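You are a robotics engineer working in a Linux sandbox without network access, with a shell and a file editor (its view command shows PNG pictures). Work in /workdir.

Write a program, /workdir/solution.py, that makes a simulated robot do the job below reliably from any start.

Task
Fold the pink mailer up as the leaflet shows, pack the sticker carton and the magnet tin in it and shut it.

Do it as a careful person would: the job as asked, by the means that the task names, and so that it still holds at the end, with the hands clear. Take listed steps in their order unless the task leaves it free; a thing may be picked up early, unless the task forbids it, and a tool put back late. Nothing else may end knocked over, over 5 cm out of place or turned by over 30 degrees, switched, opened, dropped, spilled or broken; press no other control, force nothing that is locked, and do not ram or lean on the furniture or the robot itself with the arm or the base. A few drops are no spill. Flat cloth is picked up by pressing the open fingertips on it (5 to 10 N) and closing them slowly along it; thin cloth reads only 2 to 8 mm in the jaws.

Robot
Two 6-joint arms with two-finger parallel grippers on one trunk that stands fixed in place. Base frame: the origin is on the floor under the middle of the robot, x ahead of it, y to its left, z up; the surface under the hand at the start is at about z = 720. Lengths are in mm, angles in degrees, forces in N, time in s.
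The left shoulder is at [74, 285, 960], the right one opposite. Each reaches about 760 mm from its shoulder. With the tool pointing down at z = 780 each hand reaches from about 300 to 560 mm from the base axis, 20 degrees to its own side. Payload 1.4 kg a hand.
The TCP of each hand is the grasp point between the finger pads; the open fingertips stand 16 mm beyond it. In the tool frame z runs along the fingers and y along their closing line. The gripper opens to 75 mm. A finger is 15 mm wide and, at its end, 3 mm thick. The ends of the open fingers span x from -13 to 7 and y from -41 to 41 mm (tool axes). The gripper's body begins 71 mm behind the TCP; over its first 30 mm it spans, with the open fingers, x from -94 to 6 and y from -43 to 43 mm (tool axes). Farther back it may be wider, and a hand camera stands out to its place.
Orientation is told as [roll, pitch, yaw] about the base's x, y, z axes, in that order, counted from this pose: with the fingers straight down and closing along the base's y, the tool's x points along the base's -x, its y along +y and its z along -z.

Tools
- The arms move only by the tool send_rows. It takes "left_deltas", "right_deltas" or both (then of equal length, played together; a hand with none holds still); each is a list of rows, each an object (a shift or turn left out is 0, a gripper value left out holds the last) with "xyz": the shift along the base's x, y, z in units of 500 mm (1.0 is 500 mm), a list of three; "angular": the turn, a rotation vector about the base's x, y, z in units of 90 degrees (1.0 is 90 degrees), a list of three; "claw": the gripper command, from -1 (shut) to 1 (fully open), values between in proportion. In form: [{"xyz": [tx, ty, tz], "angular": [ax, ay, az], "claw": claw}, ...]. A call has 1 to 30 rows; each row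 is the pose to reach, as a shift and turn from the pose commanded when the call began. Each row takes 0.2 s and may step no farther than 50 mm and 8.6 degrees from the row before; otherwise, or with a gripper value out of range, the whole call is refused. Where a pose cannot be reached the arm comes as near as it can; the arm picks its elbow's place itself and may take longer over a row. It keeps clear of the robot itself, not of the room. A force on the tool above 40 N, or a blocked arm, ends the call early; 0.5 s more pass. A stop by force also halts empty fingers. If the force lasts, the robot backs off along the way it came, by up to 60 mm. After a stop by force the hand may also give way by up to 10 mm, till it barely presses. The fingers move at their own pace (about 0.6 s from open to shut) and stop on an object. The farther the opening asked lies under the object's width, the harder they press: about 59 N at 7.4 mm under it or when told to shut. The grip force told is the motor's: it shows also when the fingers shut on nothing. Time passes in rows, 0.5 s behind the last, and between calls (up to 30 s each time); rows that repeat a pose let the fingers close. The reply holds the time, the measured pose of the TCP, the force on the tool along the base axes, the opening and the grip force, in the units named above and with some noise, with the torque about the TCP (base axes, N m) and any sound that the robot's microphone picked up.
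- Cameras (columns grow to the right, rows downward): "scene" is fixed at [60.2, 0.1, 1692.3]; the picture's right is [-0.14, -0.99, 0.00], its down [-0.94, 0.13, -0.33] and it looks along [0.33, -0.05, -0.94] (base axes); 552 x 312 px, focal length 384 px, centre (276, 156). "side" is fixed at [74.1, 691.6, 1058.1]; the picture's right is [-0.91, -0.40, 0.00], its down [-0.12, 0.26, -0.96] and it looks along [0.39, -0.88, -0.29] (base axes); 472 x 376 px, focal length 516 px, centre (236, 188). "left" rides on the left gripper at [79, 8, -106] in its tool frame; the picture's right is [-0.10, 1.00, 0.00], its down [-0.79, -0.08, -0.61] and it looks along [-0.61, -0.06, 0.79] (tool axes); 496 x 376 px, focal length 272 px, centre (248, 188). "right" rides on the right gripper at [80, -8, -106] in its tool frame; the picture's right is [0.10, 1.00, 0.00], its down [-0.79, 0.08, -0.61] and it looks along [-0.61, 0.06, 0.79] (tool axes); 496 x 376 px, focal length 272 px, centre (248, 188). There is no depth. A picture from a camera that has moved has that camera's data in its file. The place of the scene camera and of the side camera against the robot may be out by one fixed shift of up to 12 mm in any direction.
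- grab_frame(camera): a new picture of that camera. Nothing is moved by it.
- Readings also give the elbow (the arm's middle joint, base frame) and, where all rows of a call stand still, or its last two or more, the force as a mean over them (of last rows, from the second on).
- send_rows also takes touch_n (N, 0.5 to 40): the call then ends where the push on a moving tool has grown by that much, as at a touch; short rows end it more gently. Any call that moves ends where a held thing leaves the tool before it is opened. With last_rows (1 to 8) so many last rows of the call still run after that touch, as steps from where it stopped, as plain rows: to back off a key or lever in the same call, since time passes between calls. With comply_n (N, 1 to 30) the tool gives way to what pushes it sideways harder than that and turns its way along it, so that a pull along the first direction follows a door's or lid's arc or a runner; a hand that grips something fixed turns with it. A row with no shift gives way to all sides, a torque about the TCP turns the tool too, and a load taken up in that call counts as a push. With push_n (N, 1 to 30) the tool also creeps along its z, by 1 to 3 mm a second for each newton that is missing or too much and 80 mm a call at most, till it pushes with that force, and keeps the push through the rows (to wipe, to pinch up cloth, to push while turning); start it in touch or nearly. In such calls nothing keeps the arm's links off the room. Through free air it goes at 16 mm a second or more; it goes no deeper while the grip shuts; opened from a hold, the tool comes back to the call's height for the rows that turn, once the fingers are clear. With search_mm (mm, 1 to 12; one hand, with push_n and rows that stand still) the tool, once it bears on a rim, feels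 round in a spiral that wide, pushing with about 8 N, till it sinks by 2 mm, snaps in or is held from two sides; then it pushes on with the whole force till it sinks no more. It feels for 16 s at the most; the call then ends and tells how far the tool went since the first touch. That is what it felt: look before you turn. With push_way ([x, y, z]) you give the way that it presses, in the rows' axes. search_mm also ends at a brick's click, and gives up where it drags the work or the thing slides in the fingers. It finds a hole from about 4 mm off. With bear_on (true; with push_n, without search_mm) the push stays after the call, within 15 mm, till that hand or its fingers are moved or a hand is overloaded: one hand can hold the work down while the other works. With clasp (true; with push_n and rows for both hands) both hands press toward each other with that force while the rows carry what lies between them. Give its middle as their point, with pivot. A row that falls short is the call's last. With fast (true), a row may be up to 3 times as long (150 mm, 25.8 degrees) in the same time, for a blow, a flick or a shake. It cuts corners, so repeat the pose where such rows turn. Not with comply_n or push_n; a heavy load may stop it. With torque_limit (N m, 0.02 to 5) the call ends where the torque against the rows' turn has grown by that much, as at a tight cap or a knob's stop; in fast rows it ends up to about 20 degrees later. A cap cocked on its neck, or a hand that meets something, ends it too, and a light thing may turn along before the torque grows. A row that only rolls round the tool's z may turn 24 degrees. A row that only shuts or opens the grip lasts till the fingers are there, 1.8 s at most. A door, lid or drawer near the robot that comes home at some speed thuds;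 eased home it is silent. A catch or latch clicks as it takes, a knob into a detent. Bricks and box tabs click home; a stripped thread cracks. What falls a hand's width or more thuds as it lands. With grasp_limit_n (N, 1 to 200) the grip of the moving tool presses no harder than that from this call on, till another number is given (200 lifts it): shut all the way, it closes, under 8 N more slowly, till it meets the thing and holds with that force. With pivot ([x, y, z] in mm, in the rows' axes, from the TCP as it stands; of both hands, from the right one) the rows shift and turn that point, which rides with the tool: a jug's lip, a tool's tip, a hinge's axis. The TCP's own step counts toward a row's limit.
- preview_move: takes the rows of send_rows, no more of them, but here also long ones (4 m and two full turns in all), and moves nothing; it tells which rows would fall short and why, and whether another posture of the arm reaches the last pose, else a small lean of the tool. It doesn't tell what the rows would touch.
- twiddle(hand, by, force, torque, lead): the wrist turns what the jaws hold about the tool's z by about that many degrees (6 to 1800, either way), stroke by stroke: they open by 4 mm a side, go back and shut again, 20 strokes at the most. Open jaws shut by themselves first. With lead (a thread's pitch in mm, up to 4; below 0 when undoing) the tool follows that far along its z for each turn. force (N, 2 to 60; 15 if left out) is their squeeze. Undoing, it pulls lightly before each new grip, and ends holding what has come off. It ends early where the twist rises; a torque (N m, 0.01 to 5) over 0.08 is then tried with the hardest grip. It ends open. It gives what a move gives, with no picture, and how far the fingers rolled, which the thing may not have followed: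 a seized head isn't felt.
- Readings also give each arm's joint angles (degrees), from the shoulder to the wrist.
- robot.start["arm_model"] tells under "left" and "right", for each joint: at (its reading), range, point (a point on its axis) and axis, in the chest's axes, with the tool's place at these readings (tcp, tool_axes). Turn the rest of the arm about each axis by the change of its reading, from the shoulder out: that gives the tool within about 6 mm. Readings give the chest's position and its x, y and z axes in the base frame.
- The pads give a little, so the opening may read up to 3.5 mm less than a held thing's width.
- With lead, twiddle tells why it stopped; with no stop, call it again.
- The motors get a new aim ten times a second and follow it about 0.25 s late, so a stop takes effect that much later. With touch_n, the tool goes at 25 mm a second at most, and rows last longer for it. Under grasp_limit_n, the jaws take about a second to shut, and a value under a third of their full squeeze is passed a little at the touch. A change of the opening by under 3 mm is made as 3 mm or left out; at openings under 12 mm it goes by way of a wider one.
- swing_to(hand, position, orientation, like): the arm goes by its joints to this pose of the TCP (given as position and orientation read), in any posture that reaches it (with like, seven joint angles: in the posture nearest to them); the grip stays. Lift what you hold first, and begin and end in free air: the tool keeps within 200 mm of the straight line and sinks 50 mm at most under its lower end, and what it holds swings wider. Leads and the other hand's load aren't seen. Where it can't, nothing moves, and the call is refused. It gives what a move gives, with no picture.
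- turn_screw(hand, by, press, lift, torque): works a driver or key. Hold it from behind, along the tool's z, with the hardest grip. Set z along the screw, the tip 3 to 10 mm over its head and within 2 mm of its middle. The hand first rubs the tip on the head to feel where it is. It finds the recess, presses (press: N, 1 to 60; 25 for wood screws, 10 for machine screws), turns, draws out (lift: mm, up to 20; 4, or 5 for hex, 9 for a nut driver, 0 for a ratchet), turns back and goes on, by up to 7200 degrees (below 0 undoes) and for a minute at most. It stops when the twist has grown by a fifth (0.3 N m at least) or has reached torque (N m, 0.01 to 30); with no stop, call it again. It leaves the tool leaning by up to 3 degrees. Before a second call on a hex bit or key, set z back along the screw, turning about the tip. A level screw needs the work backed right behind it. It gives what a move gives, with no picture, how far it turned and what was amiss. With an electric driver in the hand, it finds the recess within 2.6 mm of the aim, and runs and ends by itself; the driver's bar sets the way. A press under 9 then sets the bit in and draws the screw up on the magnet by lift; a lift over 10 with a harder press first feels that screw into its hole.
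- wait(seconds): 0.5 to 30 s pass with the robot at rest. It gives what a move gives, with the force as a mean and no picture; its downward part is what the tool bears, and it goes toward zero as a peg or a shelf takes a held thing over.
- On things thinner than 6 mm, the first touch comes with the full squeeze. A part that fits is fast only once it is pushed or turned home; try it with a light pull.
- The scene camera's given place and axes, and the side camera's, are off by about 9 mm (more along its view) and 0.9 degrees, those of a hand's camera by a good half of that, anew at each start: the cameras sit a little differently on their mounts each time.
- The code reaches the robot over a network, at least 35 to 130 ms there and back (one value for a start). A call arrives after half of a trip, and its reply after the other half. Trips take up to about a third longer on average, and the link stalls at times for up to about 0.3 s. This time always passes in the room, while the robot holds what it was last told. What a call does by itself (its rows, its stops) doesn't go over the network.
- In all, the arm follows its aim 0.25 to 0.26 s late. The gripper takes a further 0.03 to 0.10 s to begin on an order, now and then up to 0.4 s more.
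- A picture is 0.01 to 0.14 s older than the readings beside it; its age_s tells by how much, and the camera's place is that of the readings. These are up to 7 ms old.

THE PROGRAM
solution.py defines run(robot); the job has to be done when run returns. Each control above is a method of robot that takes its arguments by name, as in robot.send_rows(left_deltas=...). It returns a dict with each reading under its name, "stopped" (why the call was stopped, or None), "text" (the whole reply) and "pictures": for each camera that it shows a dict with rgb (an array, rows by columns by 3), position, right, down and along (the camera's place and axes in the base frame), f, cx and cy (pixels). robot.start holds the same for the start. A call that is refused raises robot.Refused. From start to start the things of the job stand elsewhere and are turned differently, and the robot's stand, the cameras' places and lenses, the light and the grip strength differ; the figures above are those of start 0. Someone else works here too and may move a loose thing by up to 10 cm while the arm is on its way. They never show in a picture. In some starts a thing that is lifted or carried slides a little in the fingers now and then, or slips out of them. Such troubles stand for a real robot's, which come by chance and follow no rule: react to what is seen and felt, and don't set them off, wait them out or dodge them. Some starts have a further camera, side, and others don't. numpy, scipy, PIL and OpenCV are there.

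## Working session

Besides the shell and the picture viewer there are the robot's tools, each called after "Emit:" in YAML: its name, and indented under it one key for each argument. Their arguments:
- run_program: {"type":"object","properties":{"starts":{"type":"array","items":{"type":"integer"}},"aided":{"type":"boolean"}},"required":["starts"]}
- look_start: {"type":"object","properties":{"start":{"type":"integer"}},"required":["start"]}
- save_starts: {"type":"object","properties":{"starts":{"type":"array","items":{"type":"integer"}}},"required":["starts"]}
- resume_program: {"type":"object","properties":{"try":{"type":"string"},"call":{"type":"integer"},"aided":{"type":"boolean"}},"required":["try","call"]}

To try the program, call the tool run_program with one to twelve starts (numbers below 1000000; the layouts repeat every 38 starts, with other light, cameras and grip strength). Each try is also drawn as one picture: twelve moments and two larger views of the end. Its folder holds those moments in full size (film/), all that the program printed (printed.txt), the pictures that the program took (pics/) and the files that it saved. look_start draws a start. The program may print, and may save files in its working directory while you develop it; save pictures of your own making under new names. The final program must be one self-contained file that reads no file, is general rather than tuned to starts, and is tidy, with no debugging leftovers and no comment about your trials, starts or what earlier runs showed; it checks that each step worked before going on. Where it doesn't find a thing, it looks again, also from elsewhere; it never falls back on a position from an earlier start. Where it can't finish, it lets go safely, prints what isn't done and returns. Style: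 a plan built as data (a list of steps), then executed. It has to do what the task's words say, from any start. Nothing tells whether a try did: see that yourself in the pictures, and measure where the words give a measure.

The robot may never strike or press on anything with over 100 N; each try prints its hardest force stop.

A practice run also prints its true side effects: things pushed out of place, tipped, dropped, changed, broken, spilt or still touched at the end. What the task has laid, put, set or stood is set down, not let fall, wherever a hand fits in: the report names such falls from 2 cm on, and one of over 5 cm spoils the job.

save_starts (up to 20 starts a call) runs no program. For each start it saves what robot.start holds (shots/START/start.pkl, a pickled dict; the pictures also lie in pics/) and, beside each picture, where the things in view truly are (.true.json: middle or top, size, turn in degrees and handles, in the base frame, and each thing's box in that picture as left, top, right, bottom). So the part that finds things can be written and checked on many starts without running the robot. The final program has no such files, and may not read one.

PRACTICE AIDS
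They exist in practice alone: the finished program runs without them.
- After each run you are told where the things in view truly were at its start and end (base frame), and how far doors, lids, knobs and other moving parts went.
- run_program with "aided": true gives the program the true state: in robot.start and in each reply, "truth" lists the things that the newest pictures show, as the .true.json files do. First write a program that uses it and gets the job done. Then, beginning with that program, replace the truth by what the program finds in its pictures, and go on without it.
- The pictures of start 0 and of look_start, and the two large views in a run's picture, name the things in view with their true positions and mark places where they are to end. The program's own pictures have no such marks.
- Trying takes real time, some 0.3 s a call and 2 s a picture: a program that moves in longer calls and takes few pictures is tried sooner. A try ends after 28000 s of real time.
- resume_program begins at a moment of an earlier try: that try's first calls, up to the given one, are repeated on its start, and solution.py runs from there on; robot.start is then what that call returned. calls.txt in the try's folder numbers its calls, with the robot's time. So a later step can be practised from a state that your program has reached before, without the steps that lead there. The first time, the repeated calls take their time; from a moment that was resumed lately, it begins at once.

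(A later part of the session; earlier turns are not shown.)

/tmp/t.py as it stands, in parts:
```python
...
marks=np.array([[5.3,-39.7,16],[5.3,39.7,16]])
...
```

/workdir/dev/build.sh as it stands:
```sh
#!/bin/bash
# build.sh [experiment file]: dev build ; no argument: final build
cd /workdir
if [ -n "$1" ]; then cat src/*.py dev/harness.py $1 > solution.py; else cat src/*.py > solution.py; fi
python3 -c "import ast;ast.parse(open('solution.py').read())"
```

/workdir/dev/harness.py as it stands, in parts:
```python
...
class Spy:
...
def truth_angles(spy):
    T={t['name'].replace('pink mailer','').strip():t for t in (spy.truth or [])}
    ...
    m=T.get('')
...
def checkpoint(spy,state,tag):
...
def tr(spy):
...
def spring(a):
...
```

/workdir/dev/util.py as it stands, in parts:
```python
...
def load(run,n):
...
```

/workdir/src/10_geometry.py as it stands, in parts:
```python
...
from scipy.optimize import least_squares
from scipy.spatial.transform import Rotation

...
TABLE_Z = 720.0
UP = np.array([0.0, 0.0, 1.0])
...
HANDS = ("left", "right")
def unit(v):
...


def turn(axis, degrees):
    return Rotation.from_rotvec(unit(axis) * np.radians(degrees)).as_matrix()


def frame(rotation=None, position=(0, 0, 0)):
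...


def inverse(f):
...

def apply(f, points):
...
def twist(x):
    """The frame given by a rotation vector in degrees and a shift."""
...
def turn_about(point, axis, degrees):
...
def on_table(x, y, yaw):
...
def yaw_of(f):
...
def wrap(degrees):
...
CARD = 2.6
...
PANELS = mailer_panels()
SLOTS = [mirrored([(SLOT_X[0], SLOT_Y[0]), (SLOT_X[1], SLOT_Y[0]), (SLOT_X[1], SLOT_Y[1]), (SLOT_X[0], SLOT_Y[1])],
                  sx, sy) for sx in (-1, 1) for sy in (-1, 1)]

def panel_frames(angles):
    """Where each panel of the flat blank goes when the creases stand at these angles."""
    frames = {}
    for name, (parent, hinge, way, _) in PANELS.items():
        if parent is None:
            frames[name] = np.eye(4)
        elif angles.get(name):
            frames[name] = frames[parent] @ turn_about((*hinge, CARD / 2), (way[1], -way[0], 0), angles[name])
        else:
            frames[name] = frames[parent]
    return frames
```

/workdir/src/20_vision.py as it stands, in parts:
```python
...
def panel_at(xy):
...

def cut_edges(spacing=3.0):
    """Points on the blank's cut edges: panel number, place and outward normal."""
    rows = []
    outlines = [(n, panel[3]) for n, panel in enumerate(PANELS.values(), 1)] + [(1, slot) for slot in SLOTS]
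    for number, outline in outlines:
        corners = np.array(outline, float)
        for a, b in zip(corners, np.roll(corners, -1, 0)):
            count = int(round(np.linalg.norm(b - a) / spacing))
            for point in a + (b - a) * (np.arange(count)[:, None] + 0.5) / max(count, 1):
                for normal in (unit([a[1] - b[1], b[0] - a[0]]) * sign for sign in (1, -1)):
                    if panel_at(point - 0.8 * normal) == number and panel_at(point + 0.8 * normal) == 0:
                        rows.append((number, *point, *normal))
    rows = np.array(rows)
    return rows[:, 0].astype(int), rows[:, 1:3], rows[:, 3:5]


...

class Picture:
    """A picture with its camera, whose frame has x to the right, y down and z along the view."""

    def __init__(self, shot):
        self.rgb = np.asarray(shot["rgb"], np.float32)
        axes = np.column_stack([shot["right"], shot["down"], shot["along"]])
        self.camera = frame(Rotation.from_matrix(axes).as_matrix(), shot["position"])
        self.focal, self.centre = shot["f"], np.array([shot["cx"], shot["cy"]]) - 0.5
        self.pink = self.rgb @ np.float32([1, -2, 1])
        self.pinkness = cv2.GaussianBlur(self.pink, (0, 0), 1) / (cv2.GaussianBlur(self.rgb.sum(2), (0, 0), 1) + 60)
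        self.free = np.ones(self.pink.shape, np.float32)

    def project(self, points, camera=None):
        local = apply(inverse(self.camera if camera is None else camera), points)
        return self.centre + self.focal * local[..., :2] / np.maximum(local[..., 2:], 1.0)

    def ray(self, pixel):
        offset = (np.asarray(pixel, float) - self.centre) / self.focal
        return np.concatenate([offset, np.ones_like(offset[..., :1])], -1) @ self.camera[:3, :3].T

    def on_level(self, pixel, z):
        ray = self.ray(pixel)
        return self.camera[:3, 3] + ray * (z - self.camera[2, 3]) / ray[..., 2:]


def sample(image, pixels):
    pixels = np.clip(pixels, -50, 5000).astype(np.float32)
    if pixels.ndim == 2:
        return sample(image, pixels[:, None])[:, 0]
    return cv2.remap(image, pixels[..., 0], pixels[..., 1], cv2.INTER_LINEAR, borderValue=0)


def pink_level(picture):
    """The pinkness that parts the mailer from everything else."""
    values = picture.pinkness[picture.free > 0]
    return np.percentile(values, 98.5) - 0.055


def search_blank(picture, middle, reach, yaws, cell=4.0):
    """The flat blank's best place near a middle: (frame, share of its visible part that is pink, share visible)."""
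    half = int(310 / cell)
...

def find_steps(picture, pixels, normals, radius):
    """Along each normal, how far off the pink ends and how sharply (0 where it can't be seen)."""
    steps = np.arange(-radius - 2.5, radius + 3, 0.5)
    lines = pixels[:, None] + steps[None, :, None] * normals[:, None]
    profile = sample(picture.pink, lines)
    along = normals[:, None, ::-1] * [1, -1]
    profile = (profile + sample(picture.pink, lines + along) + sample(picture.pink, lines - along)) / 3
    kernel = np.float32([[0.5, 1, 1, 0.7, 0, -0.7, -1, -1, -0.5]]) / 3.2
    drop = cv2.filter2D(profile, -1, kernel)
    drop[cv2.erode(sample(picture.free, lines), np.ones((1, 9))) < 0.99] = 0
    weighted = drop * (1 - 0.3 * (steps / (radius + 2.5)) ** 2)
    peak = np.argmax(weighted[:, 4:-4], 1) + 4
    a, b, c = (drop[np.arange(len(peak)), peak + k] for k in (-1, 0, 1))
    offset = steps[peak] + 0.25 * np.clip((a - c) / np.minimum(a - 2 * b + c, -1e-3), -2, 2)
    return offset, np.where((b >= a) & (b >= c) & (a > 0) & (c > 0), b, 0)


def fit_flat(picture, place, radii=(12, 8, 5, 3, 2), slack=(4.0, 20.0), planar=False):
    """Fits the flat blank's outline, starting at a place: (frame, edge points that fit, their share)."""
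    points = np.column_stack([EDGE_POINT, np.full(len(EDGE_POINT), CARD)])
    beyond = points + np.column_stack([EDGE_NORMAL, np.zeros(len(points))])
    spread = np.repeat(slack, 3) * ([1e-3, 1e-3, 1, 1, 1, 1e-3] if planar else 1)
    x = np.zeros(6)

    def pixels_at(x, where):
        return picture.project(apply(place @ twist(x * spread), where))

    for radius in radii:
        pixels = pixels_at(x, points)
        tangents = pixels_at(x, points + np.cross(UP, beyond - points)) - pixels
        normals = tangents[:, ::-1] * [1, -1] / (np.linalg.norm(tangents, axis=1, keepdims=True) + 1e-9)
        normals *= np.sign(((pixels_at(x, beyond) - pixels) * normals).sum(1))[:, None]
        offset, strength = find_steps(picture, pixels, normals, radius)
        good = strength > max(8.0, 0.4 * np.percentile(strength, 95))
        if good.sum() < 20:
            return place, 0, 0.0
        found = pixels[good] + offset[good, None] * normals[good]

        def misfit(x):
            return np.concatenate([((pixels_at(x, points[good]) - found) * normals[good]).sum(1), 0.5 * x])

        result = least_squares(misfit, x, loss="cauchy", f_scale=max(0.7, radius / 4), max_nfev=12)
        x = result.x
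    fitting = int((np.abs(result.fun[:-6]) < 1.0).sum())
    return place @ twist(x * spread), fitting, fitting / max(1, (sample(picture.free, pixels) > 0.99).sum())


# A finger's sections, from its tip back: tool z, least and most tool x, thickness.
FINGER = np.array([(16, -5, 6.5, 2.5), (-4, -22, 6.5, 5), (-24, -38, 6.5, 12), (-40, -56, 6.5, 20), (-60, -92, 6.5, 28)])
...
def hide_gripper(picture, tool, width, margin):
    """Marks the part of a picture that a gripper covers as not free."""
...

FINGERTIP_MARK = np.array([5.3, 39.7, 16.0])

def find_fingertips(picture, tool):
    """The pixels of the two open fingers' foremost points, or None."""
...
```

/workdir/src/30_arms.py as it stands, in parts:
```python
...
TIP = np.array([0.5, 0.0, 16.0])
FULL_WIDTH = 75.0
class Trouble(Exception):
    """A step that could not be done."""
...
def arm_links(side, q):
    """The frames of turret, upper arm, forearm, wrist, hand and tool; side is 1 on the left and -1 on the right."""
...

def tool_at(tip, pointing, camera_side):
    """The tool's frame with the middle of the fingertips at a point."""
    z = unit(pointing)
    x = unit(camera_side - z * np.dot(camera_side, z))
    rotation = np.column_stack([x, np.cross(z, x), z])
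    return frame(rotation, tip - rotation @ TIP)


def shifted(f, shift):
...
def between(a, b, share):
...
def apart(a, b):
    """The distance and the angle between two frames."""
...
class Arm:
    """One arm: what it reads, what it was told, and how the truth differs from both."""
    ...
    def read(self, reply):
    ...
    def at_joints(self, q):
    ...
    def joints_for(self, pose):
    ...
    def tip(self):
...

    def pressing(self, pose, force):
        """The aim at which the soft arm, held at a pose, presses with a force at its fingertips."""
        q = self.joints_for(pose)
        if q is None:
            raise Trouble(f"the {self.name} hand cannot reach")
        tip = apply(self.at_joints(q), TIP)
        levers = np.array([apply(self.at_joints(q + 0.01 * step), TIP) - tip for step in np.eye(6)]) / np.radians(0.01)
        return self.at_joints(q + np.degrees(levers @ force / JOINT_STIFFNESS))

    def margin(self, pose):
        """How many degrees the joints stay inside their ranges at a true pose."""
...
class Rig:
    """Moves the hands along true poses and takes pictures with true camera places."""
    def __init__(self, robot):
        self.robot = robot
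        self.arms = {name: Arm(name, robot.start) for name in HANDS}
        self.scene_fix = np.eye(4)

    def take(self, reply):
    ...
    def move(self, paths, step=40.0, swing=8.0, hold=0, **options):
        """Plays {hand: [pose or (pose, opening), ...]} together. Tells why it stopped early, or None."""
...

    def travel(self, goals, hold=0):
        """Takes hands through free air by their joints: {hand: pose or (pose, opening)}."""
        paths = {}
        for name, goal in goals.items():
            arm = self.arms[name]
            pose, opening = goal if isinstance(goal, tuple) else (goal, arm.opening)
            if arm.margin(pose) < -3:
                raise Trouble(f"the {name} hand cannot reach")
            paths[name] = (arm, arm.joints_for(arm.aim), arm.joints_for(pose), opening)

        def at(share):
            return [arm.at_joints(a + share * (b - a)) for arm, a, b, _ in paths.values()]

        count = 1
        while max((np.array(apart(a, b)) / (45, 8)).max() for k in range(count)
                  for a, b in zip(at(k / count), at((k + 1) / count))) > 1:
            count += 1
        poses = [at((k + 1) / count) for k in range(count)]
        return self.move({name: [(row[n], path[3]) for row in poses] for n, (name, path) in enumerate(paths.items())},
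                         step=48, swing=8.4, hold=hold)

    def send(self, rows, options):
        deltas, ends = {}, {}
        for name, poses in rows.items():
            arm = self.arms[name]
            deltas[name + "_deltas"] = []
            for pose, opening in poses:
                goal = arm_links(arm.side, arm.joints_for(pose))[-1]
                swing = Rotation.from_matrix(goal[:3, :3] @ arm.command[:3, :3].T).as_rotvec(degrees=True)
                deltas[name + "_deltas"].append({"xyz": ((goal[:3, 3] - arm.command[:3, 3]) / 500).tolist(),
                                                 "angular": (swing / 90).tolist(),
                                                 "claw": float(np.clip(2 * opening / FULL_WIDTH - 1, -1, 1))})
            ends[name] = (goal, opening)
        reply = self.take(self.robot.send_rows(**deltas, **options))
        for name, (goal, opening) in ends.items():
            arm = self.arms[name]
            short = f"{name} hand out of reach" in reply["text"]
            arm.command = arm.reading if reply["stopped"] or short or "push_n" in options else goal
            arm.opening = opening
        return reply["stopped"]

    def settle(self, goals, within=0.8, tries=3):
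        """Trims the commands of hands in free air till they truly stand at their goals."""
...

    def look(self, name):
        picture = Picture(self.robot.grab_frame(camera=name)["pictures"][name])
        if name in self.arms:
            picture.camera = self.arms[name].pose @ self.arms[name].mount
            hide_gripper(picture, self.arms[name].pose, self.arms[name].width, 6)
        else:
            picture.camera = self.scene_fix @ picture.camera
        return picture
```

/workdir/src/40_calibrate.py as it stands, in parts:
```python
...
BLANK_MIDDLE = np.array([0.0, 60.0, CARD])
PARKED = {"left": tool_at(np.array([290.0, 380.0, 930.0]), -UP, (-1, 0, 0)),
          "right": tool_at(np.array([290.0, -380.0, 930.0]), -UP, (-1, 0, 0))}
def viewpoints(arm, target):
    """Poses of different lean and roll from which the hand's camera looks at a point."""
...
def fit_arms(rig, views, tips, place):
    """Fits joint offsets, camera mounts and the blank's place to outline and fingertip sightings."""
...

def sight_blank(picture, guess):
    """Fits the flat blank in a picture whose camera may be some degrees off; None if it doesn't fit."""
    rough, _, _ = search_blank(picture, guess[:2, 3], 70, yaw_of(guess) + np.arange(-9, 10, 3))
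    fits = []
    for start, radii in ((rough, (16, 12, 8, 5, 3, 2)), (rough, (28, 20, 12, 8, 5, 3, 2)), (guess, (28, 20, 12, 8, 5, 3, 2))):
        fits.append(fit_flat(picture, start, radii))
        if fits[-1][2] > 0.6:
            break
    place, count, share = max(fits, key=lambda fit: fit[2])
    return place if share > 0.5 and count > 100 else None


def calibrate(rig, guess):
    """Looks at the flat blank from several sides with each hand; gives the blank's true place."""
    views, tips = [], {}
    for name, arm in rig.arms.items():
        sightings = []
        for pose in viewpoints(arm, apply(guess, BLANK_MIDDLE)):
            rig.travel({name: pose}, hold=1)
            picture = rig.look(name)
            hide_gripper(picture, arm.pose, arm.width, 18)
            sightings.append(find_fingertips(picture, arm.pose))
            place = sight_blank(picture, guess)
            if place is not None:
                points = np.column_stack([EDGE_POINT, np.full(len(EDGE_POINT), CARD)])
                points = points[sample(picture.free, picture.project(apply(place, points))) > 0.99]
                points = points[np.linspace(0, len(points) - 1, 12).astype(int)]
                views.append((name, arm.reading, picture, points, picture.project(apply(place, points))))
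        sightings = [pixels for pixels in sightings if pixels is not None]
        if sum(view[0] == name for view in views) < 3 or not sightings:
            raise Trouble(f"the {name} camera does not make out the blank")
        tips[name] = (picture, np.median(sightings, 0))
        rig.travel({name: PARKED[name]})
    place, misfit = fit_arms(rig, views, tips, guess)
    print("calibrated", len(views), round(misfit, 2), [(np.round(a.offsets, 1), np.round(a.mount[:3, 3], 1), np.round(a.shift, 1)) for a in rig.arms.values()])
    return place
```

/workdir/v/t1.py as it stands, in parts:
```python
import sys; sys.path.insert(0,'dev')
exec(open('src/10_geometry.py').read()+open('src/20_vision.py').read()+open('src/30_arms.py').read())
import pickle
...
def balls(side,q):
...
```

View /workdir/v/a.png

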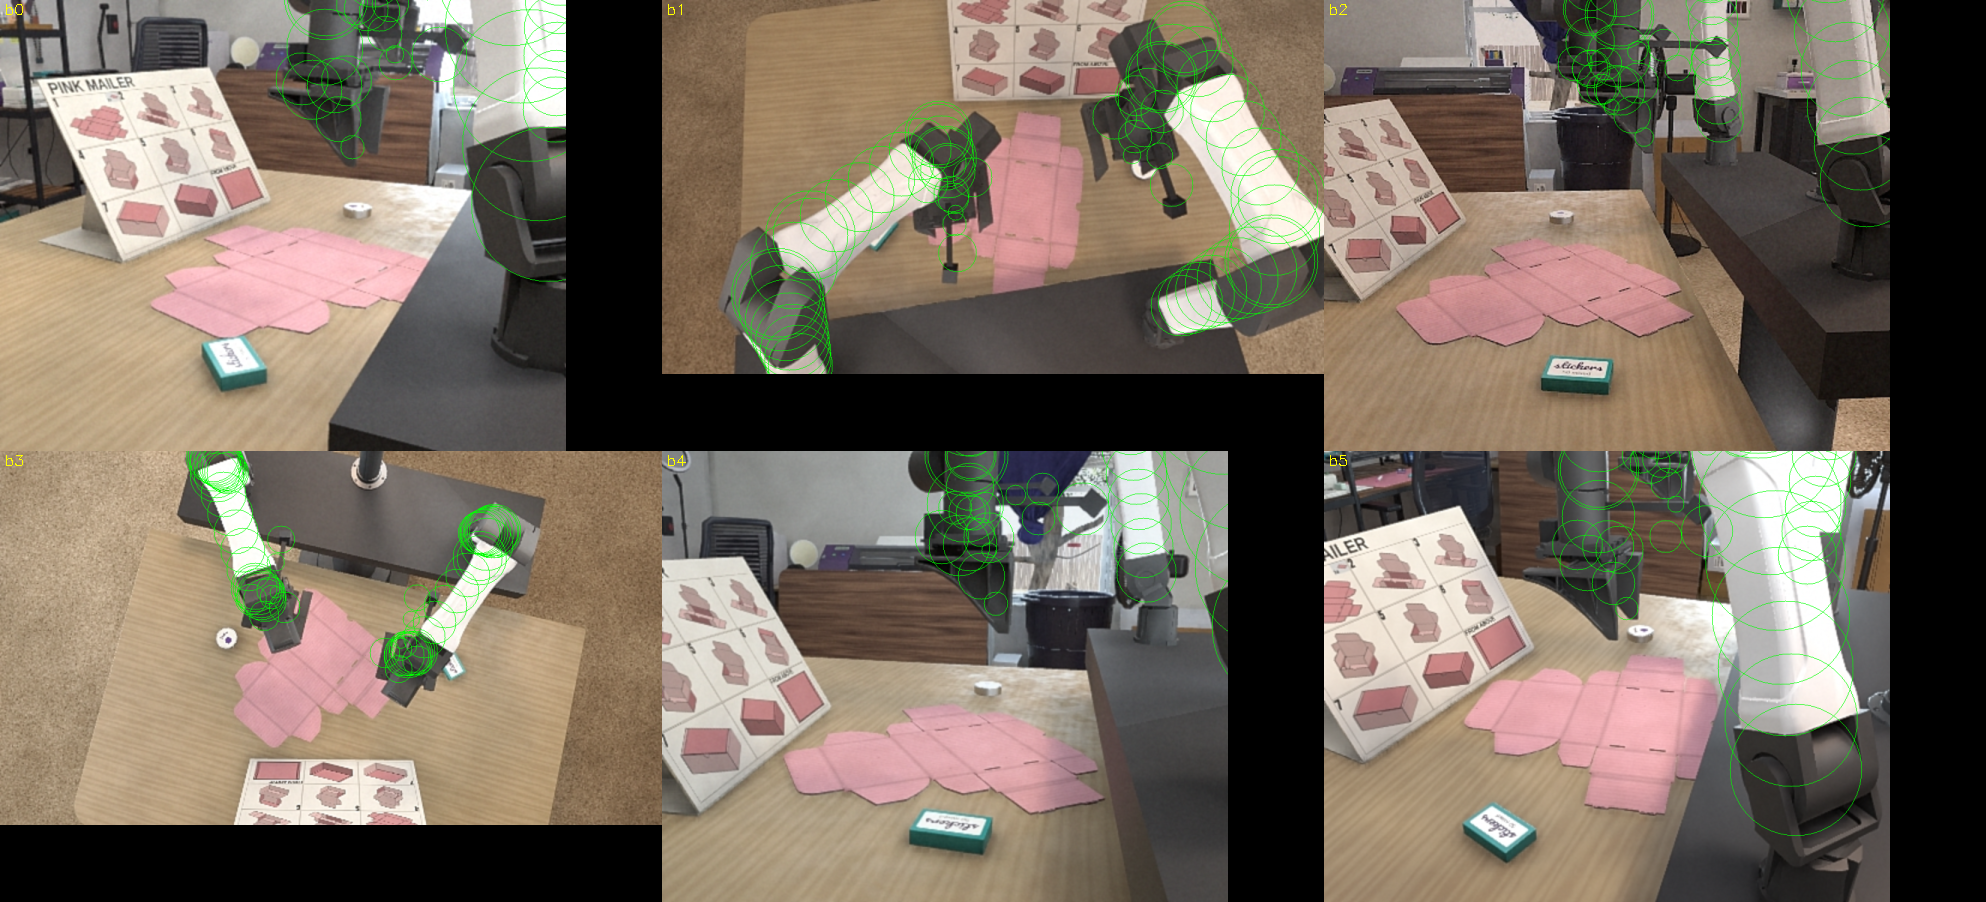

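```bash
cd /workdir; cp -r src src_old; python3 - <<'E'
g=open('src/10_geometry.py').read()
g=g.replace('''    return Rotation.from_rotvec(unit(axis) * np.radians(degrees)).as_matrix()
''','''    return cv2.Rodrigues(unit(axis) * np.radians(degrees))[0]
''')
g=g[:g.index('def panel_frames(angles)')]+'''NAMES = list(PANELS)


class Mailer:
    """Where the mailer lies and how far each crease is folded, named by the panel beyond it."""

    def __init__(self, place, angles=None):
        self.place = place
        self.angles = dict.fromkeys(NAMES[1:], 0.0) | (angles or {})

    def but(self, angles=None, place=None):
        return Mailer(self.place if place is None else place, self.angles | (angles or {}))

    def frames(self):
        """For each panel, the frame that takes it from the flat blank to where it is."""
        frames = {"floor": self.place}
        for name, angle in self.angles.items():
            parent, hinge, way, _ = PANELS[name]
            frames[name] = frames[parent] @ turn_about((*hinge, CARD / 2), (way[1], -way[0], 0), angle)
        return frames

    def outlines(self):
        return [apply(f, [(x, y, CARD / 2) for x, y in PANELS[name][3]]) for name, f in self.frames().items()]
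'''
open('src/10_geometry.py','w').write(g)

v=open('src/20_vision.py').read()
a=v.index('def cut_edges'); b=v.index('class Picture')
v=v[:a]+'''def rim_points(spacing=4.0):
    """Points on the panels' outlines: panel index, place, outward normal, and whether the card is cut there."""
    rows = []
    for index, outline in [(n, panel[3]) for n, panel in enumerate(PANELS.values())] + [(0, slot) for slot in SLOTS]:
        corners = np.array(outline, float)
        for a, b in zip(corners, np.roll(corners, -1, 0)):
            count = int(round(np.linalg.norm(b - a) / spacing))
            for point in a + (b - a) * (np.arange(count)[:, None] + 0.5) / max(count, 1):
                for normal in (unit([a[1] - b[1], b[0] - a[0]]) * sign for sign in (1, -1)):
                    if panel_at(point - 0.8 * normal) == index + 1 != panel_at(point + 0.8 * normal):
                        rows.append((index, *point, 0, *normal, 0, panel_at(point + 0.8 * normal) == 0))
    rows = np.array(rows)
    return rows[:, 0].astype(int), rows[:, 1:4], rows[:, 4:7], rows[:, 7] > 0


RIM_PANEL, RIM_POINT, RIM_NORMAL, RIM_CUT = rim_points()


'''+v[b:]
a=v.index('class Picture'); b=v.index('def find_steps')
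v=v[:a]+'''class Picture:
    """A picture with its camera, whose frame has x to the right, y down and z along the view."""

    def __init__(self, shot, level=None):
        self.rgb = np.asarray(shot["rgb"], np.float32)
        axes = np.column_stack([shot["right"], shot["down"], shot["along"]])
        self.camera = frame(Rotation.from_matrix(axes).as_matrix(), shot["position"])
        self.focal, self.centre = shot["f"], np.array([shot["cx"], shot["cy"]]) - 0.5
        self.pink = self.rgb @ np.float32([1, -2, 1])
        self.soft = cv2.GaussianBlur(self.rgb, (0, 0), 1)
        self.pinkness = self.soft @ np.float32([1, -2, 1]) / (self.soft.sum(2) + 60)
        self.level = np.percentile(self.pinkness, 98.5) - 0.055 if level is None else level
        self.free = np.ones(self.pink.shape, np.float32)
        self.slack = (0.15, 0.7)

    @property
    def eye(self):
        return self.camera[:3, 3]

    def project(self, points, camera=None):
        local = apply(inverse(self.camera if camera is None else camera), points)
        return self.centre + self.focal * local[..., :2] / np.maximum(local[..., 2:], 1.0)

    def ray(self, pixel, camera=None):
        offset = (np.asarray(pixel, float) - self.centre) / self.focal
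        rotation = (self.camera if camera is None else camera)[:3, :3]
        return np.concatenate([offset, np.ones_like(offset[..., :1])], -1) @ rotation.T

    def on_level(self, pixel, z):
        return to_level(self.eye, self.ray(pixel), z)

    def evidence(self):
        """1 where the mailer shows, -1 where the table or the room's floor does, 0 elsewhere."""
        pink = self.pinkness > self.level
        tinted = self.soft @ np.float32([1, 0, -1]) > 0.07 * self.soft.sum(2)
        return self.free * (pink.astype(np.float32) - (tinted & ~pink))

    def covered(self, outlines):
        mask = np.zeros(self.pink.shape, np.uint8)
        for outline in outlines:
            cv2.fillPoly(mask, [np.clip(self.project(outline) * 8, -3e4, 3e4).astype(np.int32)], 1, shift=3)
        return mask


def to_level(eye, rays, z):
    return eye + rays * (z - eye[2]) / np.minimum(rays[..., 2:], -1e-3)


def sample(image, pixels):
    pixels = np.clip(pixels, -50, 5000).astype(np.float32)
    if pixels.ndim == 2:
        return sample(image, pixels[:, None])[:, 0]
    return cv2.remap(image, pixels[..., 0], pixels[..., 1], cv2.INTER_LINEAR, borderValue=0)


def from_above(picture, image, middle, cells, cell, z=TABLE_Z):
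    """An image redrawn as a map of a level, with x along its rows and so many cells to each side of a middle."""
    x, y = np.meshgrid(*[middle[k] + np.arange(-cells, cells + 1) * cell for k in (0, 1)])
    return sample(image, picture.project(np.stack([x, y, np.full_like(x, z)], -1)))


def search_mailer(picture, mailer, reach, turns, cell=4.0):
    """The mailer at the place within a reach, and the turn, that fits a picture best."""
    half, spare = int(330 / cell), int(reach / cell)
    middle = mailer.place[:3, 3]
    evidence = from_above(picture, picture.evidence(), middle, half + spare, cell, TABLE_Z + CARD / 2)
    best = (-np.inf, None)
    for yaw in yaw_of(mailer.place) + np.asarray(turns):
        shape = np.zeros((2 * half + 1,) * 2, np.float32)
        for outline in mailer.but(place=on_table(*middle[:2], yaw)).outlines():
            shadow = to_level(picture.eye, outline - picture.eye, TABLE_Z + CARD / 2) - middle
            cv2.fillPoly(shape, [np.clip(8 * (shadow[:, :2] / cell + half), -3e4, 3e4).astype(np.int32)], 1, shift=3)
        pattern = 1.5 * shape - 0.5 * cv2.dilate(shape, np.ones((9, 9)))
        _, score, _, corner = cv2.minMaxLoc(cv2.matchTemplate(evidence, pattern, cv2.TM_CCORR))
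        if score > best[0]:
            best = (score, on_table(*(middle[:2] + (np.array(corner) - spare) * cell), yaw))
    return mailer.but(place=best[1])


def scan_creases(pictures, mailer, choices):
    """The mailer with the best of some choices of angles, by how it covers what is pink."""
    evidences = [picture.evidence() for picture in pictures]

    def score(angles):
        outlines = mailer.but(angles).outlines()
        return sum(cv2.sumElems(evidence * picture.covered(outlines))[0] for picture, evidence in zip(pictures, evidences))

    return mailer.but(max(choices, key=score))


'''+v[b:]
a=v.index('def fit_flat'); b=v.index("# A finger's sections")
v=v[:a]+'''def nearest_card(frames, eye, rays):
    """How many ray lengths from an eye each ray first meets the mailer."""
    nearest = np.full(len(rays), np.inf)
    for number, f in enumerate(frames, 1):
        origin, ways = apply(inverse(f), eye), rays @ f[:3, :3]
        lengths = (CARD * (origin[2] > 0) - origin[2]) / np.where(np.abs(ways[:, 2]) < 1e-9, 1e-9, ways[:, 2])
        hit = (lengths > 0) & (panel_at(origin[:2] + lengths[:, None] * ways[:, :2]) == number)
        nearest = np.where(hit, np.minimum(nearest, lengths), nearest)
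    return nearest


def placed(frames, panels, points):
    return np.einsum("nij,nj->ni", frames[panels, :3, :3], points) + frames[panels, :3, 3]


def visible_rim(picture, camera, frames):
    """The rim points at which a picture should show the end of the pink: panel, point, pixel, outward normal."""
    eye = camera[:3, 3]
    upper = np.array([apply(inverse(f), eye)[2] > 0 for f in frames])[RIM_PANEL]
    points = RIM_POINT + np.outer(upper, CARD * UP)
    spots = placed(frames, RIM_PANEL, points)
    pixels = picture.project(spots, camera)

    def moved(step):
        return picture.project(placed(frames, RIM_PANEL, points + step), camera) - pixels

    normals = moved(np.cross(UP, RIM_NORMAL))[:, ::-1] * [1, -1]
    normals /= np.linalg.norm(normals, axis=1, keepdims=True) + 1e-9
    breadth = (moved(-20 * RIM_NORMAL) * normals).sum(1)
    normals *= -np.sign(breadth)[:, None]
    cut_shows = RIM_CUT & ((moved(np.outer(1 - 2 * upper, CARD * UP)) * normals).sum(1) > 1.3)
    clear = np.isinf(nearest_card(frames, eye, picture.ray(pixels + 2.5 * normals, camera)))
    seen = nearest_card(frames, eye, spots - eye) > 1 - 4 / np.linalg.norm(spots - eye, axis=1)
    keep = seen & (clear | cut_shows) & (np.abs(breadth) > 3) & (sample(picture.free, pixels) > 0.99)
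    keep &= (spots - eye) @ camera[:3, 2] > 30
    return RIM_PANEL[keep], points[keep], pixels[keep], normals[keep]


class Fit:
    """The mailer fitted to the pink's edges in some pictures, from a guess and how far that may be off."""

    def __init__(self, pictures, guess, slack=(8.0, 3.0), loose=None, radii=(8, 6, 4, 3, 2)):
        self.pictures, self.guess, self.loose = pictures, guess, loose or {}
        self.spread = np.concatenate([(slack[0], slack[0], slack[1]), list(self.loose.values())]
                                     + [np.repeat(picture.slack, 3) for picture in pictures])
        x = np.zeros(len(self.spread))
        for radius in radii:
            self.match(x, radius)
            result = least_squares(self.misfit, x, loss="cauchy", f_scale=max(0.7, radius / 4), max_nfev=5)
            x = result.x
        self.mailer, self.cameras = self.state(x)
        self.doubt = dict(zip(["x", "y", "yaw", *self.loose],
                              2 * self.spread * np.sqrt(np.diag(np.linalg.pinv(result.jac.T @ result.jac)))))
        fitting = np.concatenate([mark[0] for mark in self.marks])[np.abs(result.fun[:-len(x)]) < 1.2]
        self.found = np.bincount(fitting, minlength=len(NAMES))

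    def state(self, x):
        values = x * self.spread
        angles = {name: self.guess.angles[name] + value for name, value in zip(self.loose, values[3:])}
        twists = values[3 + len(self.loose):].reshape(-1, 6)
        return (self.guess.but(angles, self.guess.place @ twist([0, 0, values[2], *values[:2], 0])),
                [picture.camera @ twist(t) for picture, t in zip(self.pictures, twists)])

    def match(self, x, radius):
        mailer, cameras = self.state(x)
        frames = np.array(list(mailer.frames().values()))
        self.marks, self.expected = [], np.zeros(len(NAMES), int)
        for picture, camera in zip(self.pictures, cameras):
            panels, points, pixels, normals = visible_rim(picture, camera, frames)
            self.expected += np.bincount(panels, minlength=len(NAMES))
            offset, strength = find_steps(picture, pixels, normals, radius)
            good = strength > max(6.0, 0.25 * np.percentile(np.append(strength, 0), 95))
            self.marks.append((panels[good], points[good], (pixels + offset[:, None] * normals)[good], normals[good]))

    def misfit(self, x):
        mailer, cameras = self.state(x)
        frames = np.array(list(mailer.frames().values()))
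        errors = [((picture.project(placed(frames, panels, points), camera) - pixels) * normals).sum(1)
                  for picture, camera, (panels, points, pixels, normals) in zip(self.pictures, cameras, self.marks)]
        return np.concatenate(errors + [0.5 * x])

    def share(self, names=NAMES):
        """How much of the edges that should show of some panels was found."""
        indices = [NAMES.index(name) for name in names]
        return self.found[indices].sum() / (self.expected[indices].sum() + 3)


'''+v[b:]
v=v.replace('''    steps = np.arange(-radius - 2.5''','''    if not len(pixels):
        return np.zeros(0), np.zeros(0)
    steps = np.arange(-radius - 2.5''')
open('src/20_vision.py','w').write(v)

r=open('src/30_arms.py').read()
r=r.replace('''def tool_at(''','''HAND_BALLS = np.array([(-44, 35, -72, 32), (-44, -35, -72, 32), (-70, 0, -80, 30), (-18, 0, -80, 28), (-44, 0, -115, 42),
                       (-44, 0, -166, 48), (86, 0, -116, 28), (35, 0, -105, 16)], float)
FINGER_BALLS = np.array([(0, 2, 8, 8), (-10, 4, -12, 18), (-24, 6, -40, 28), (-62, 10, -58, 28)], float)


def arm_balls(side, q, width):
    """The arm as balls: middle and radius."""
    links = arm_links(side, q)
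    hand = np.vstack([HAND_BALLS] + [(FINGER_BALLS + (0, width / 2, 0, 0)) * (1, s, 1, 1) for s in (-1, 1)])
    joints = [links[1][:3, 3], links[2][:3, 3], apply(links[2], (-60, 0, 50)), links[3][:3, 3], links[4][:3, 3]]
    limbs = [(*(a + (b - a) * k / n), radius) for a, b, radius, n in zip(joints, joints[1:], (50, 50, 40, 48), (7, 2, 6, 2))
             for k in range(n)]
    return np.vstack([np.column_stack([apply(links[-1], hand[:, :3]), hand[:, 3]]), limbs])


def tool_at(''')
r=r.replace('''    def pressing(self''','''    def balls(self, pose=None, width=None):
        q = self.joints_for(self.pose if pose is None else pose)
        return arm_balls(self.side, q + self.offsets, self.width if width is None else width) + (*self.shift, 0)

    def pressing(self''')
r=r.replace('''        self.scene_fix = np.eye(4)
''','''        self.scene_fix, self.levels = np.eye(4), {}
''')
r=r[:r.index('    def look(self')]+'''    def look(self, name):
        picture = Picture(self.robot.grab_frame(camera=name)["pictures"][name], self.levels.get(name))
        if name in self.arms:
            picture.camera = self.arms[name].pose @ self.arms[name].mount
            hide_gripper(picture, self.arms[name].pose, self.arms[name].width, 6)
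        else:
            picture.camera, picture.slack = self.scene_fix @ picture.camera, (0.05, 1.0)
        for arm in self.arms.values():
            if arm.name != name:
                hide_balls(picture, arm.balls())
        return picture
'''
open('src/30_arms.py','w').write(r)
v=open('src/20_vision.py').read()
v=v.replace('''FINGERTIP_MARK =''','''def hide_balls(picture, balls):
    ring = np.column_stack([np.cos(np.arange(12) * np.pi / 6), np.sin(np.arange(12) * np.pi / 6)])
    outlines = []
    for ball in balls:
        if (ball[:3] - picture.eye) @ picture.camera[:3, 2] > 1.5 * ball[3]:
            across = np.linalg.svd((ball[:3] - picture.eye)[None])[2][1:]
            outlines.append(ball[:3] + (ball[3] + 3) * ring @ across)
    picture.free[picture.covered(outlines) > 0] = 0


FINGERTIP_MARK =''')
open('src/20_vision.py','w').write(v)

c=open('src/40_calibrate.py').read()
c=c[:c.index('def sight_blank')]+'''def sight_blank(picture, guess):
    """The camera's place from which the flat blank looks as in a picture, or None; it may be some degrees off."""
    picture.slack = (4.0, 20.0)
    rough = search_mailer(picture, guess, 70, np.arange(-9, 10, 3))
    fits = []
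    for start, radii in ((rough, (16, 12, 8, 5, 3, 2)), (rough, (28, 20, 12, 8, 5, 3, 2)), (guess, (28, 20, 12, 8, 5, 3, 2))):
        fits.append(Fit([picture], start, (8.0, 3.0), radii=radii))
        if fits[-1].share() > 0.6:
            break
    fit = max(fits, key=Fit.share)
    return fit if fit.share() > 0.5 and fit.found.sum() > 75 else None


def pink_level(fit):
    """The pinkness halfway between the fitted blank and what lies round it."""
    picture = fit.pictures[0]
    picture.camera = fit.cameras[0]
    inside = picture.covered(fit.mailer.outlines())
    around = cv2.dilate(inside, np.ones((25, 25))) - inside
    return np.mean([np.median(picture.pinkness[mask * picture.free > 0]) for mask in (inside, around)])


def calibrate(rig, guess):
    """Looks at the flat blank from several sides with each hand, and so learns the arms and the cameras."""
    views, tips = [], {}
    for name, arm in rig.arms.items():
        sightings = []
        for pose in viewpoints(arm, apply(guess.place, BLANK_MIDDLE)):
            rig.travel({name: pose}, hold=1)
            picture = rig.look(name)
            hide_gripper(picture, arm.pose, arm.width, 18)
            sightings.append(find_fingertips(picture, arm.pose))
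            fit = sight_blank(picture, guess)
            if fit is not None:
                points = fit.marks[0][1][np.linspace(0, len(fit.marks[0][1]) - 1, 12).astype(int)]
                views.append((name, arm.reading, picture, points,
                              picture.project(apply(fit.mailer.place, points), fit.cameras[0])))
                rig.levels[name] = pink_level(fit)
        sightings = [pixels for pixels in sightings if pixels is not None]
        if sum(view[0] == name for view in views) < 3 or not sightings:
            raise Trouble(f"the {name} camera does not make out the blank")
        tips[name] = (picture, np.median(sightings, 0))
        rig.travel({name: PARKED[name]})
    place, misfit = fit_arms(rig, views, tips, guess.place)
    print("calibrated", len(views), round(misfit, 2))
    picture = rig.look("scene")
    picture.slack, told = (0.9, 10.0), picture.camera
    fit = Fit([picture], Mailer(place), (0.1, 0.03), radii=(12, 8, 5, 3, 2))
    rig.scene_fix = fit.cameras[0] @ inverse(told) @ rig.scene_fix
    rig.levels["scene"] = pink_level(fit)
    print("scene", fit.share(), rig.levels)
    return Mailer(place)
'''
open('src/40_calibrate.py','w').write(c)
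E
cat > v/t2.py <<'E'
import glob,pickle,json,time
exec(''.join(open(f).read() for f in sorted(glob.glob('src/*.py'))))
np.set_printoptions(suppress=True,precision=1)
for s in range(0,38,2):
    S=pickle.load(open(f'shots/{s}/start.pkl','rb')); p=Picture(S['pictures']['scene']); t0=time.time()
    for h in HANDS: hide_balls(p,Arm(h,S).balls())
    m=search_mailer(p,Mailer(on_table(400,-50,0)),330,np.arange(0,360,5),6); t1=time.time(); f=Fit([p],m,radii=(5,3,2))
    T=json.load(open(f'shots/{s}/pics/000_scene.true.json'))['things'][0]
    print(s,f.mailer.place[:2,3]-T['centre'][:2],round(wrap(yaw_of(f.mailer.place)-T['yaw']),1),round(f.share(),2),f.found.sum(),round(t1-t0,1),round(time.time()-t1,2))
E
python3 v/t2.py
```

```text
0 [-16.1  13.7] 0.7 0.78 248 0.2 0.09
2 [-10.   -5.4] 1.0 0.94 422 0.2 0.08
4 [-0.9 -6. ] 0.1 0.94 422 0.2 0.08
6 [-4.9 10.7] -0.0 0.93 365 0.2 0.09
8 [-0.3 -4. ] -0.4 0.8 253 0.2 0.07
10 [ 0.3 -7.6] 0.4 0.96 433 0.2 0.08
12 [-10.4   5.9] -0.0 0.89 344 0.2 0.08
14 [15.2 -4. ] 0.5 0.9 382 0.2 0.07
16 [-32.8 -11.8] 0.9 0.78 219 0.2 0.08
18 [-0.7 -0. ] -1.9 0.94 423 0.2 0.07
20 [  1.3 -13. ] -0.8 0.7 231 0.2 0.08
22 [20.1  1. ] 0.3 0.72 217 0.2 0.08
24 [15.2  3.9] -0.2 0.9 319 0.2 0.08
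26 [-6.8 -8. ] 0.5 0.91 288 0.2 0.09
28 [-0.5  7.5] -0.4 0.96 426 0.2 0.08
30 [ 5.  13.3] -0.2 0.87 248 0.2 0.08
32 [  4.7 -10.6] 0.6 0.87 298 0.2 0.09
34 [ -7.8 -16.5] 0.0 0.94 430 0.2 0.08
36 [-13.6  11.2] 0.5 0.84 279 0.2 0.08
```

```bash
cd /workdir; cat > src/50_job.py <<'E'

# ---------------------------------------------------------------- keeping track and keeping clear

BEAM_X, BEAM_TOP = 160.0, 875.0
CARD_GRID = np.array([(x, y, CARD / 2) for x in np.arange(-216, 217, 12.0) for y in np.arange(-114, 280, 12.0)])
CARD_PANEL = np.concatenate([panel_at(CARD_GRID[:, :2]).astype(int) - 1, RIM_PANEL[::3]])
CARD_GRID = np.vstack([CARD_GRID, RIM_POINT[::3] + CARD / 2 * UP])[CARD_PANEL >= 0]
CARD_PANEL = CARD_PANEL[CARD_PANEL >= 0]


def card_points(mailer):
    return placed(np.array(list(mailer.frames().values())), CARD_PANEL, CARD_GRID)


def gap(balls, others):
    return (cdist(balls[:, :3], others[:, :3]) - balls[:, 3:] - others[:, 3]).min()


def beam_gap(balls):
    hand = balls[:len(HAND_BALLS) + 2 * len(FINGER_BALLS)]
    return (np.hypot(np.maximum(hand[:, 0] - BEAM_X, 0), np.maximum(hand[:, 2] - BEAM_TOP, 0)) - hand[:, 3]).min()


def other(hand):
    return HANDS[1 - HANDS.index(hand)]


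class Job:
    """The robot and what it knows of the things on the table."""

    def __init__(self, robot):
        self.rig = Rig(robot)
        self.arms = self.rig.arms
        self.mailer = None

    def obstacles(self):
        if self.mailer is None:
            return np.zeros((1, 4))
        return np.pad(card_points(self.mailer), ((0, 0), (0, 1)), constant_values=3)

    def room(self, hand, pose, width, obstacles):
        balls = self.arms[hand].balls(pose, width)
        return min(gap(balls, obstacles), beam_gap(balls) + 10, (balls[:, 2] - balls[:, 3]).min() - TABLE_Z)

    def route(self, hand, goal, width):
        """The shortest of some ways by the joints to a pose that keeps clear of everything."""
        arm = self.arms[hand]
        obstacles = np.vstack([self.obstacles(), self.arms[other(hand)].balls()])
        start, width = arm.aim, max(width, arm.opening)
        needed = min(20, self.room(hand, start, width, obstacles) - 2, self.room(hand, goal, width, obstacles) - 2)

        def ways_out(pose):
            shifts = [(0, 0, 70), (0, 0, 150), (-30, 0, 220), -80 * pose[:3, 2], (0, 110 * arm.side, 60), (-60, 60 * arm.side, 60)]
            return [[]] + [[via] for via in (shifted(pose, shift) for shift in shifts) if arm.margin(via) > 0]

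        def length(poses):
            return sum(np.linalg.norm(b[:3, 3] - a[:3, 3]) + 20 for a, b in zip([start] + poses, poses))

        routes = [first + middle + last + [goal] for first in ways_out(start) for last in ways_out(goal)
                  for middle in ([], [shifted(PARKED[hand], (0, 0, 60))])]
        best = (-np.inf, None)
        for poses in sorted(routes, key=length):
            joints = [arm.joints_for(pose) for pose in [start] + poses]
            least = np.inf
            for q in (a + share * (b - a) for a, b in zip(joints, joints[1:]) for share in np.arange(1, 13) / 12):
                least = min(least, self.room(hand, arm.at_joints(q), width, obstacles))
                if least < best[0]:
                    break
            if least >= needed:
                return poses
            if least > best[0]:
                best = (least, poses)
        print("tight route", hand, best[0], needed)
        return best[1]

    def go(self, hand, pose, width=None):
        """Takes a hand through free air to a pose."""
        arm = self.arms[hand]
        width = arm.opening if width is None else width
        if arm.margin(pose) < -3:
            raise Trouble(f"the {hand} hand cannot reach")
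        if np.any(np.array(apart(arm.aim, pose)) > 0.5) or width != arm.opening:
            if self.rig.travel(hand, self.route(hand, pose, width), width):
                raise Trouble(f"the {hand} hand met something on its way")

    def watch(self, hand, target=None):
        """Takes a hand to where its camera looks at the mailer from its own side."""
        arm = self.arms[hand]
        target = apply(self.mailer.place, (0, 15, 40)) if target is None else target
        obstacles = np.vstack([self.obstacles(), self.arms[other(hand)].balls()])
        for distance in range(340, 560, 25):
            for ahead in (0.15, 0.4, -0.1, 0.7):
                pose = tool_at(target, (ahead, -0.75 * arm.side, -1), np.array([-1.0, 0.3 * arm.side, 0]))
                eye = target - distance * pose[:3, :3] @ unit([-0.35, 0, 0.94])
                pose = shifted(pose, eye - apply(pose, arm.mount[:3, 3]))
                if arm.margin(pose) > 5 and self.room(hand, pose, FULL_WIDTH, obstacles) > 45:
                    return self.go(hand, pose)
        return self.go(hand, PARKED[hand])

    def track(self, cameras=("scene", "left", "right"), choices=None, loose=None):
        """Looks at the mailer, and takes over its place and the best of some choices of angles."""
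        for hand in HANDS:
            if hand in cameras:
                self.watch(hand)
        pictures = [self.rig.look(name) for name in cameras]
        loose = {name: 3.0 for name, angle in self.mailer.angles.items() if angle} | (loose or {})
        fits = []
        for reach, turns in ((0, None), (40, np.arange(-15, 16, 3)), (140, np.arange(-60, 61, 4))):
            guess = search_mailer(pictures[0], self.mailer, reach, turns) if reach else self.mailer
            for group in choices or []:
                guess = scan_creases(pictures, guess, group)
            fits.append(Fit(pictures, guess, loose=loose))
            if fits[-1].share() > 0.7:
                break
        fit = max(fits, key=Fit.share)
        self.mailer = fit.mailer
        return fit
E
python3 - <<'E'
r=open('/workdir/src/30_arms.py').read()
a=r.index('    def travel(self'); b=r.index('    def send(self')
r=r[:a]+'''    def travel(self, hand, poses, opening):
        """Takes a hand through some poses by its joints, and lets it come to rest."""
        arm = self.arms[hand]
        path, joints = [], [arm.joints_for(pose) for pose in [arm.aim] + poses]
        for a, b in zip(joints, joints[1:]):
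            fine = [arm.at_joints(a + share * (b - a)) for share in np.linspace(0, 1, 9)]
            count = int(8 * max((np.array(apart(p, q)) / (45, 8)).max() for p, q in zip(fine, fine[1:]))) + 1
            path += [(arm.at_joints(a + (k + 1) / count * (b - a)), opening) for k in range(count)]
        return self.move({hand: path}, step=48, swing=8.4, hold=1)

'''+r[b:]
open('/workdir/src/30_arms.py','w').write(r)
c=open('/workdir/src/40_calibrate.py').read()
c=c.replace('rig.travel({name: pose}, hold=1)','rig.travel(name, [pose], FULL_WIDTH)').replace('rig.travel({name: PARKED[name]})','rig.travel(name, [PARKED[name]], FULL_WIDTH)')
open('/workdir/src/40_calibrate.py','w').write(c)
g=open('/workdir/src/10_geometry.py').read()
g=g.replace('from scipy.spatial.transform','from scipy.spatial.distance import cdist\nfrom scipy.spatial.transform')
open('/workdir/src/10_geometry.py','w').write(g)
E
cat >> dev/harness.py <<'E'
def report(job,fit=None,tag=''):
    m=job.mailer; sh=lambda n:''.join(w[0] for w in n.split()) if ' ' in n else n
    print(f'[{job.rig.robot.n}]',tag,'seen',m.place[:2,3],round(yaw_of(m.place),1),' '.join(f'{sh(n)}={a:.0f}' for n,a in m.angles.items() if a),'' if fit is None else f'share {fit.share():.2f} n {fit.found.sum()}')
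    print('     true',' '.join(w for w in truth_angles(job.rig.robot).split() if not w.endswith(('=0','=-0'))))
def overlay(fit,name):
    ims=[]
    for p,c,mk in zip(fit.pictures,fit.cameras,fit.marks):
        im=cv2.resize((p.rgb*(0.6+0.4*p.free[...,None]))[:,:,::-1].astype(np.uint8),None,fx=2,fy=2,interpolation=cv2.INTER_CUBIC)
        for o in fit.mailer.outlines(): cv2.polylines(im,[np.clip(2*p.project(o,c)+.5,-5e3,5e3).astype(np.int32)],True,(255,80,0),1)
        for px in mk[2]: cv2.circle(im,tuple((2*px+.5).astype(int).tolist()),1,(0,255,0),-1)
        u,v=np.clip(2*p.project(apply(fit.mailer.place,(0,20,40)),c),(300,300),np.array(im.shape[1::-1])-300).astype(int)
        ims.append(im[v-300:v+300,u-300:u+300])
    cv2.imwrite(name+'.png',np.hstack(ims))
E
cat > dev/e11.py <<'E'
def lean_pose(arm,tip):
    best=None
    out=unit([tip[0]-60,tip[1]-300*arm.side,0])
    for o in range(0,36,5):
        T=tool_at(tip,-UP+np.tan(np.radians(o))*out+np.array([0,-.2*arm.side,0]),np.array([-1,.5*arm.side,0]))
        sc=min(arm.margin(T),18)-o*.05
        if best is None or sc>best[0]: best=(sc,T)
    return best[1]
def drag(job,goal):
    rig=job.rig; box=job.mailer.place
    mid=between(box,goal,.5); pts={}
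    for h,a in rig.arms.items():
        for d in range(190,60,-10):
            p=apply(inverse(mid),mid[:3,3]+(0,d*a.side,0))+(0,15,0)
            if all(panel_at(p[:2]+o)>0 for o in np.array([(0,0),(14,0),(-14,0),(0,14),(0,-14)])): break
        pts[h]=p
    P=lambda h,s: lean_pose(rig.arms[h],apply(between(box,goal,s),pts[h]))
    ends={h:(P(h,0),P(h,1)) for h in HANDS}
    Q=lambda h,s: shifted(between(*ends[h],s),apply(between(box,goal,s),pts[h])-apply(between(*ends[h],s),TIP))
    for h in HANDS: job.go(h,shifted(Q(h,0),(0,0,50)),0)
    rig.move({h:[shifted(Q(h,0),(0,0,14))] for h in HANDS})
    rig.move({h:[a.pressing(Q(h,0),(0,0,-6))] for h,a in rig.arms.items()},step=7)
    rig.move({h:[a.pressing(Q(h,s),(0,0,-6)) for s in np.linspace(0,1,7)[1:]] for h,a in rig.arms.items()},step=12)
    err={h:(apply(goal,pts[h])-a.tip)*[1,1,0] for h,a in rig.arms.items()}
    rig.move({h:[shifted(a.aim,err[h])] for h,a in rig.arms.items()},step=10)
    rig.move({h:[a.pose,shifted(a.pose,(0,0,50))] for h,a in rig.arms.items()})
    job.mailer=job.mailer.but(place=goal); print('drag',pts,yaw_of(goal))
    report(job,job.track(('scene',)))
def start(robot):
    spy=Spy(robot); job=Job(spy); rig=job.rig
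    for h in HANDS: job.go(h,PARKED[h])
    p=rig.look('scene'); g=Fit([p],search_mailer(p,Mailer(on_table(400,-50,0)),330,np.arange(0,360,5),6),radii=(5,3,2)).mailer
    job.mailer=calibrate(rig,g); report(job)
    checkpoint(spy,job,'cal'); return spy,job
def run(robot):
    spy,job=start(robot); rig=job.rig
    for k in range(5):
        e=-yaw_of(job.mailer.place)
        if abs(e)<3: break
        drag(job,on_table(420,-20,-e+np.clip(e*1.15,-50,50)))
    fit=job.track(); report(job,fit); overlay(fit,'o1'); box=job.mailer.place
    checkpoint(spy,job,'yaw0')
    r=rig.arms['right']; I=inverse(box); R=box[:3,:3]
    def F(a,z,t,w,X=-35):
        c=np.array([0,-np.cos(np.radians(t)),np.sin(np.radians(t))]); p=np.array([0,-np.sin(np.radians(t)),-np.cos(np.radians(t))])
        return box@tool_at(np.array([X,-56.5+a,z])+c*w/2,p,np.array([-1.,0,0]))
    def s(tag=''):
        T=I@r.pose; y=T[:3,1]*np.sign(T[1,1]); m=apply(T,TIP)
        print(tag,'A',(m+y*r.width/2)[1:],'B',(m-y*r.width/2)[1:],'w',r.width,'g',spy.last['right_grip_force'],'F',(I[:3,:3]@spring(r))[1:],'fw',tr(spy).get('fw'),truth_angles(spy)[:32])
    job.go('left',PARKED['left'])
    job.go('right',F(11,50,-2,75),75); rig.move({'right':[F(11,12,-2,75)]}); rig.settle({'right':F(11,12,-2,75)}); spy.grab_frame(camera='scene')
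    rig.move({'right':[F(11,-3,-2,75),r.pressing(F(11,0,-2,75),(0,0,-12))]},step=6); s('down')
    rig.move({'right':[(r.pressing(F(11,0,-2,70),(0,0,-12)),0)]},hold=4,grasp_limit_n=10); s('shut')
    w=r.width
    for t in (-2,4,8,12,16,24,32,40):
        rig.move({'right':[(r.pressing(F(9,0,t,w),(0,0,-22)),0)]},step=6,swing=4); s(t)
    spy.grab_frame(camera='side');spy.grab_frame(camera='scene')
    rig.move({'right':[(r.pressing(F(9,0,40,w),(0,0,-8)),75)]},hold=2); s('open')
    rig.move({'right':[(F(9,40,40,w),75)]},hold=2,grasp_limit_n=200); s('up')
E
dev/build.sh dev/e11.py
```

```text
(no output)
```

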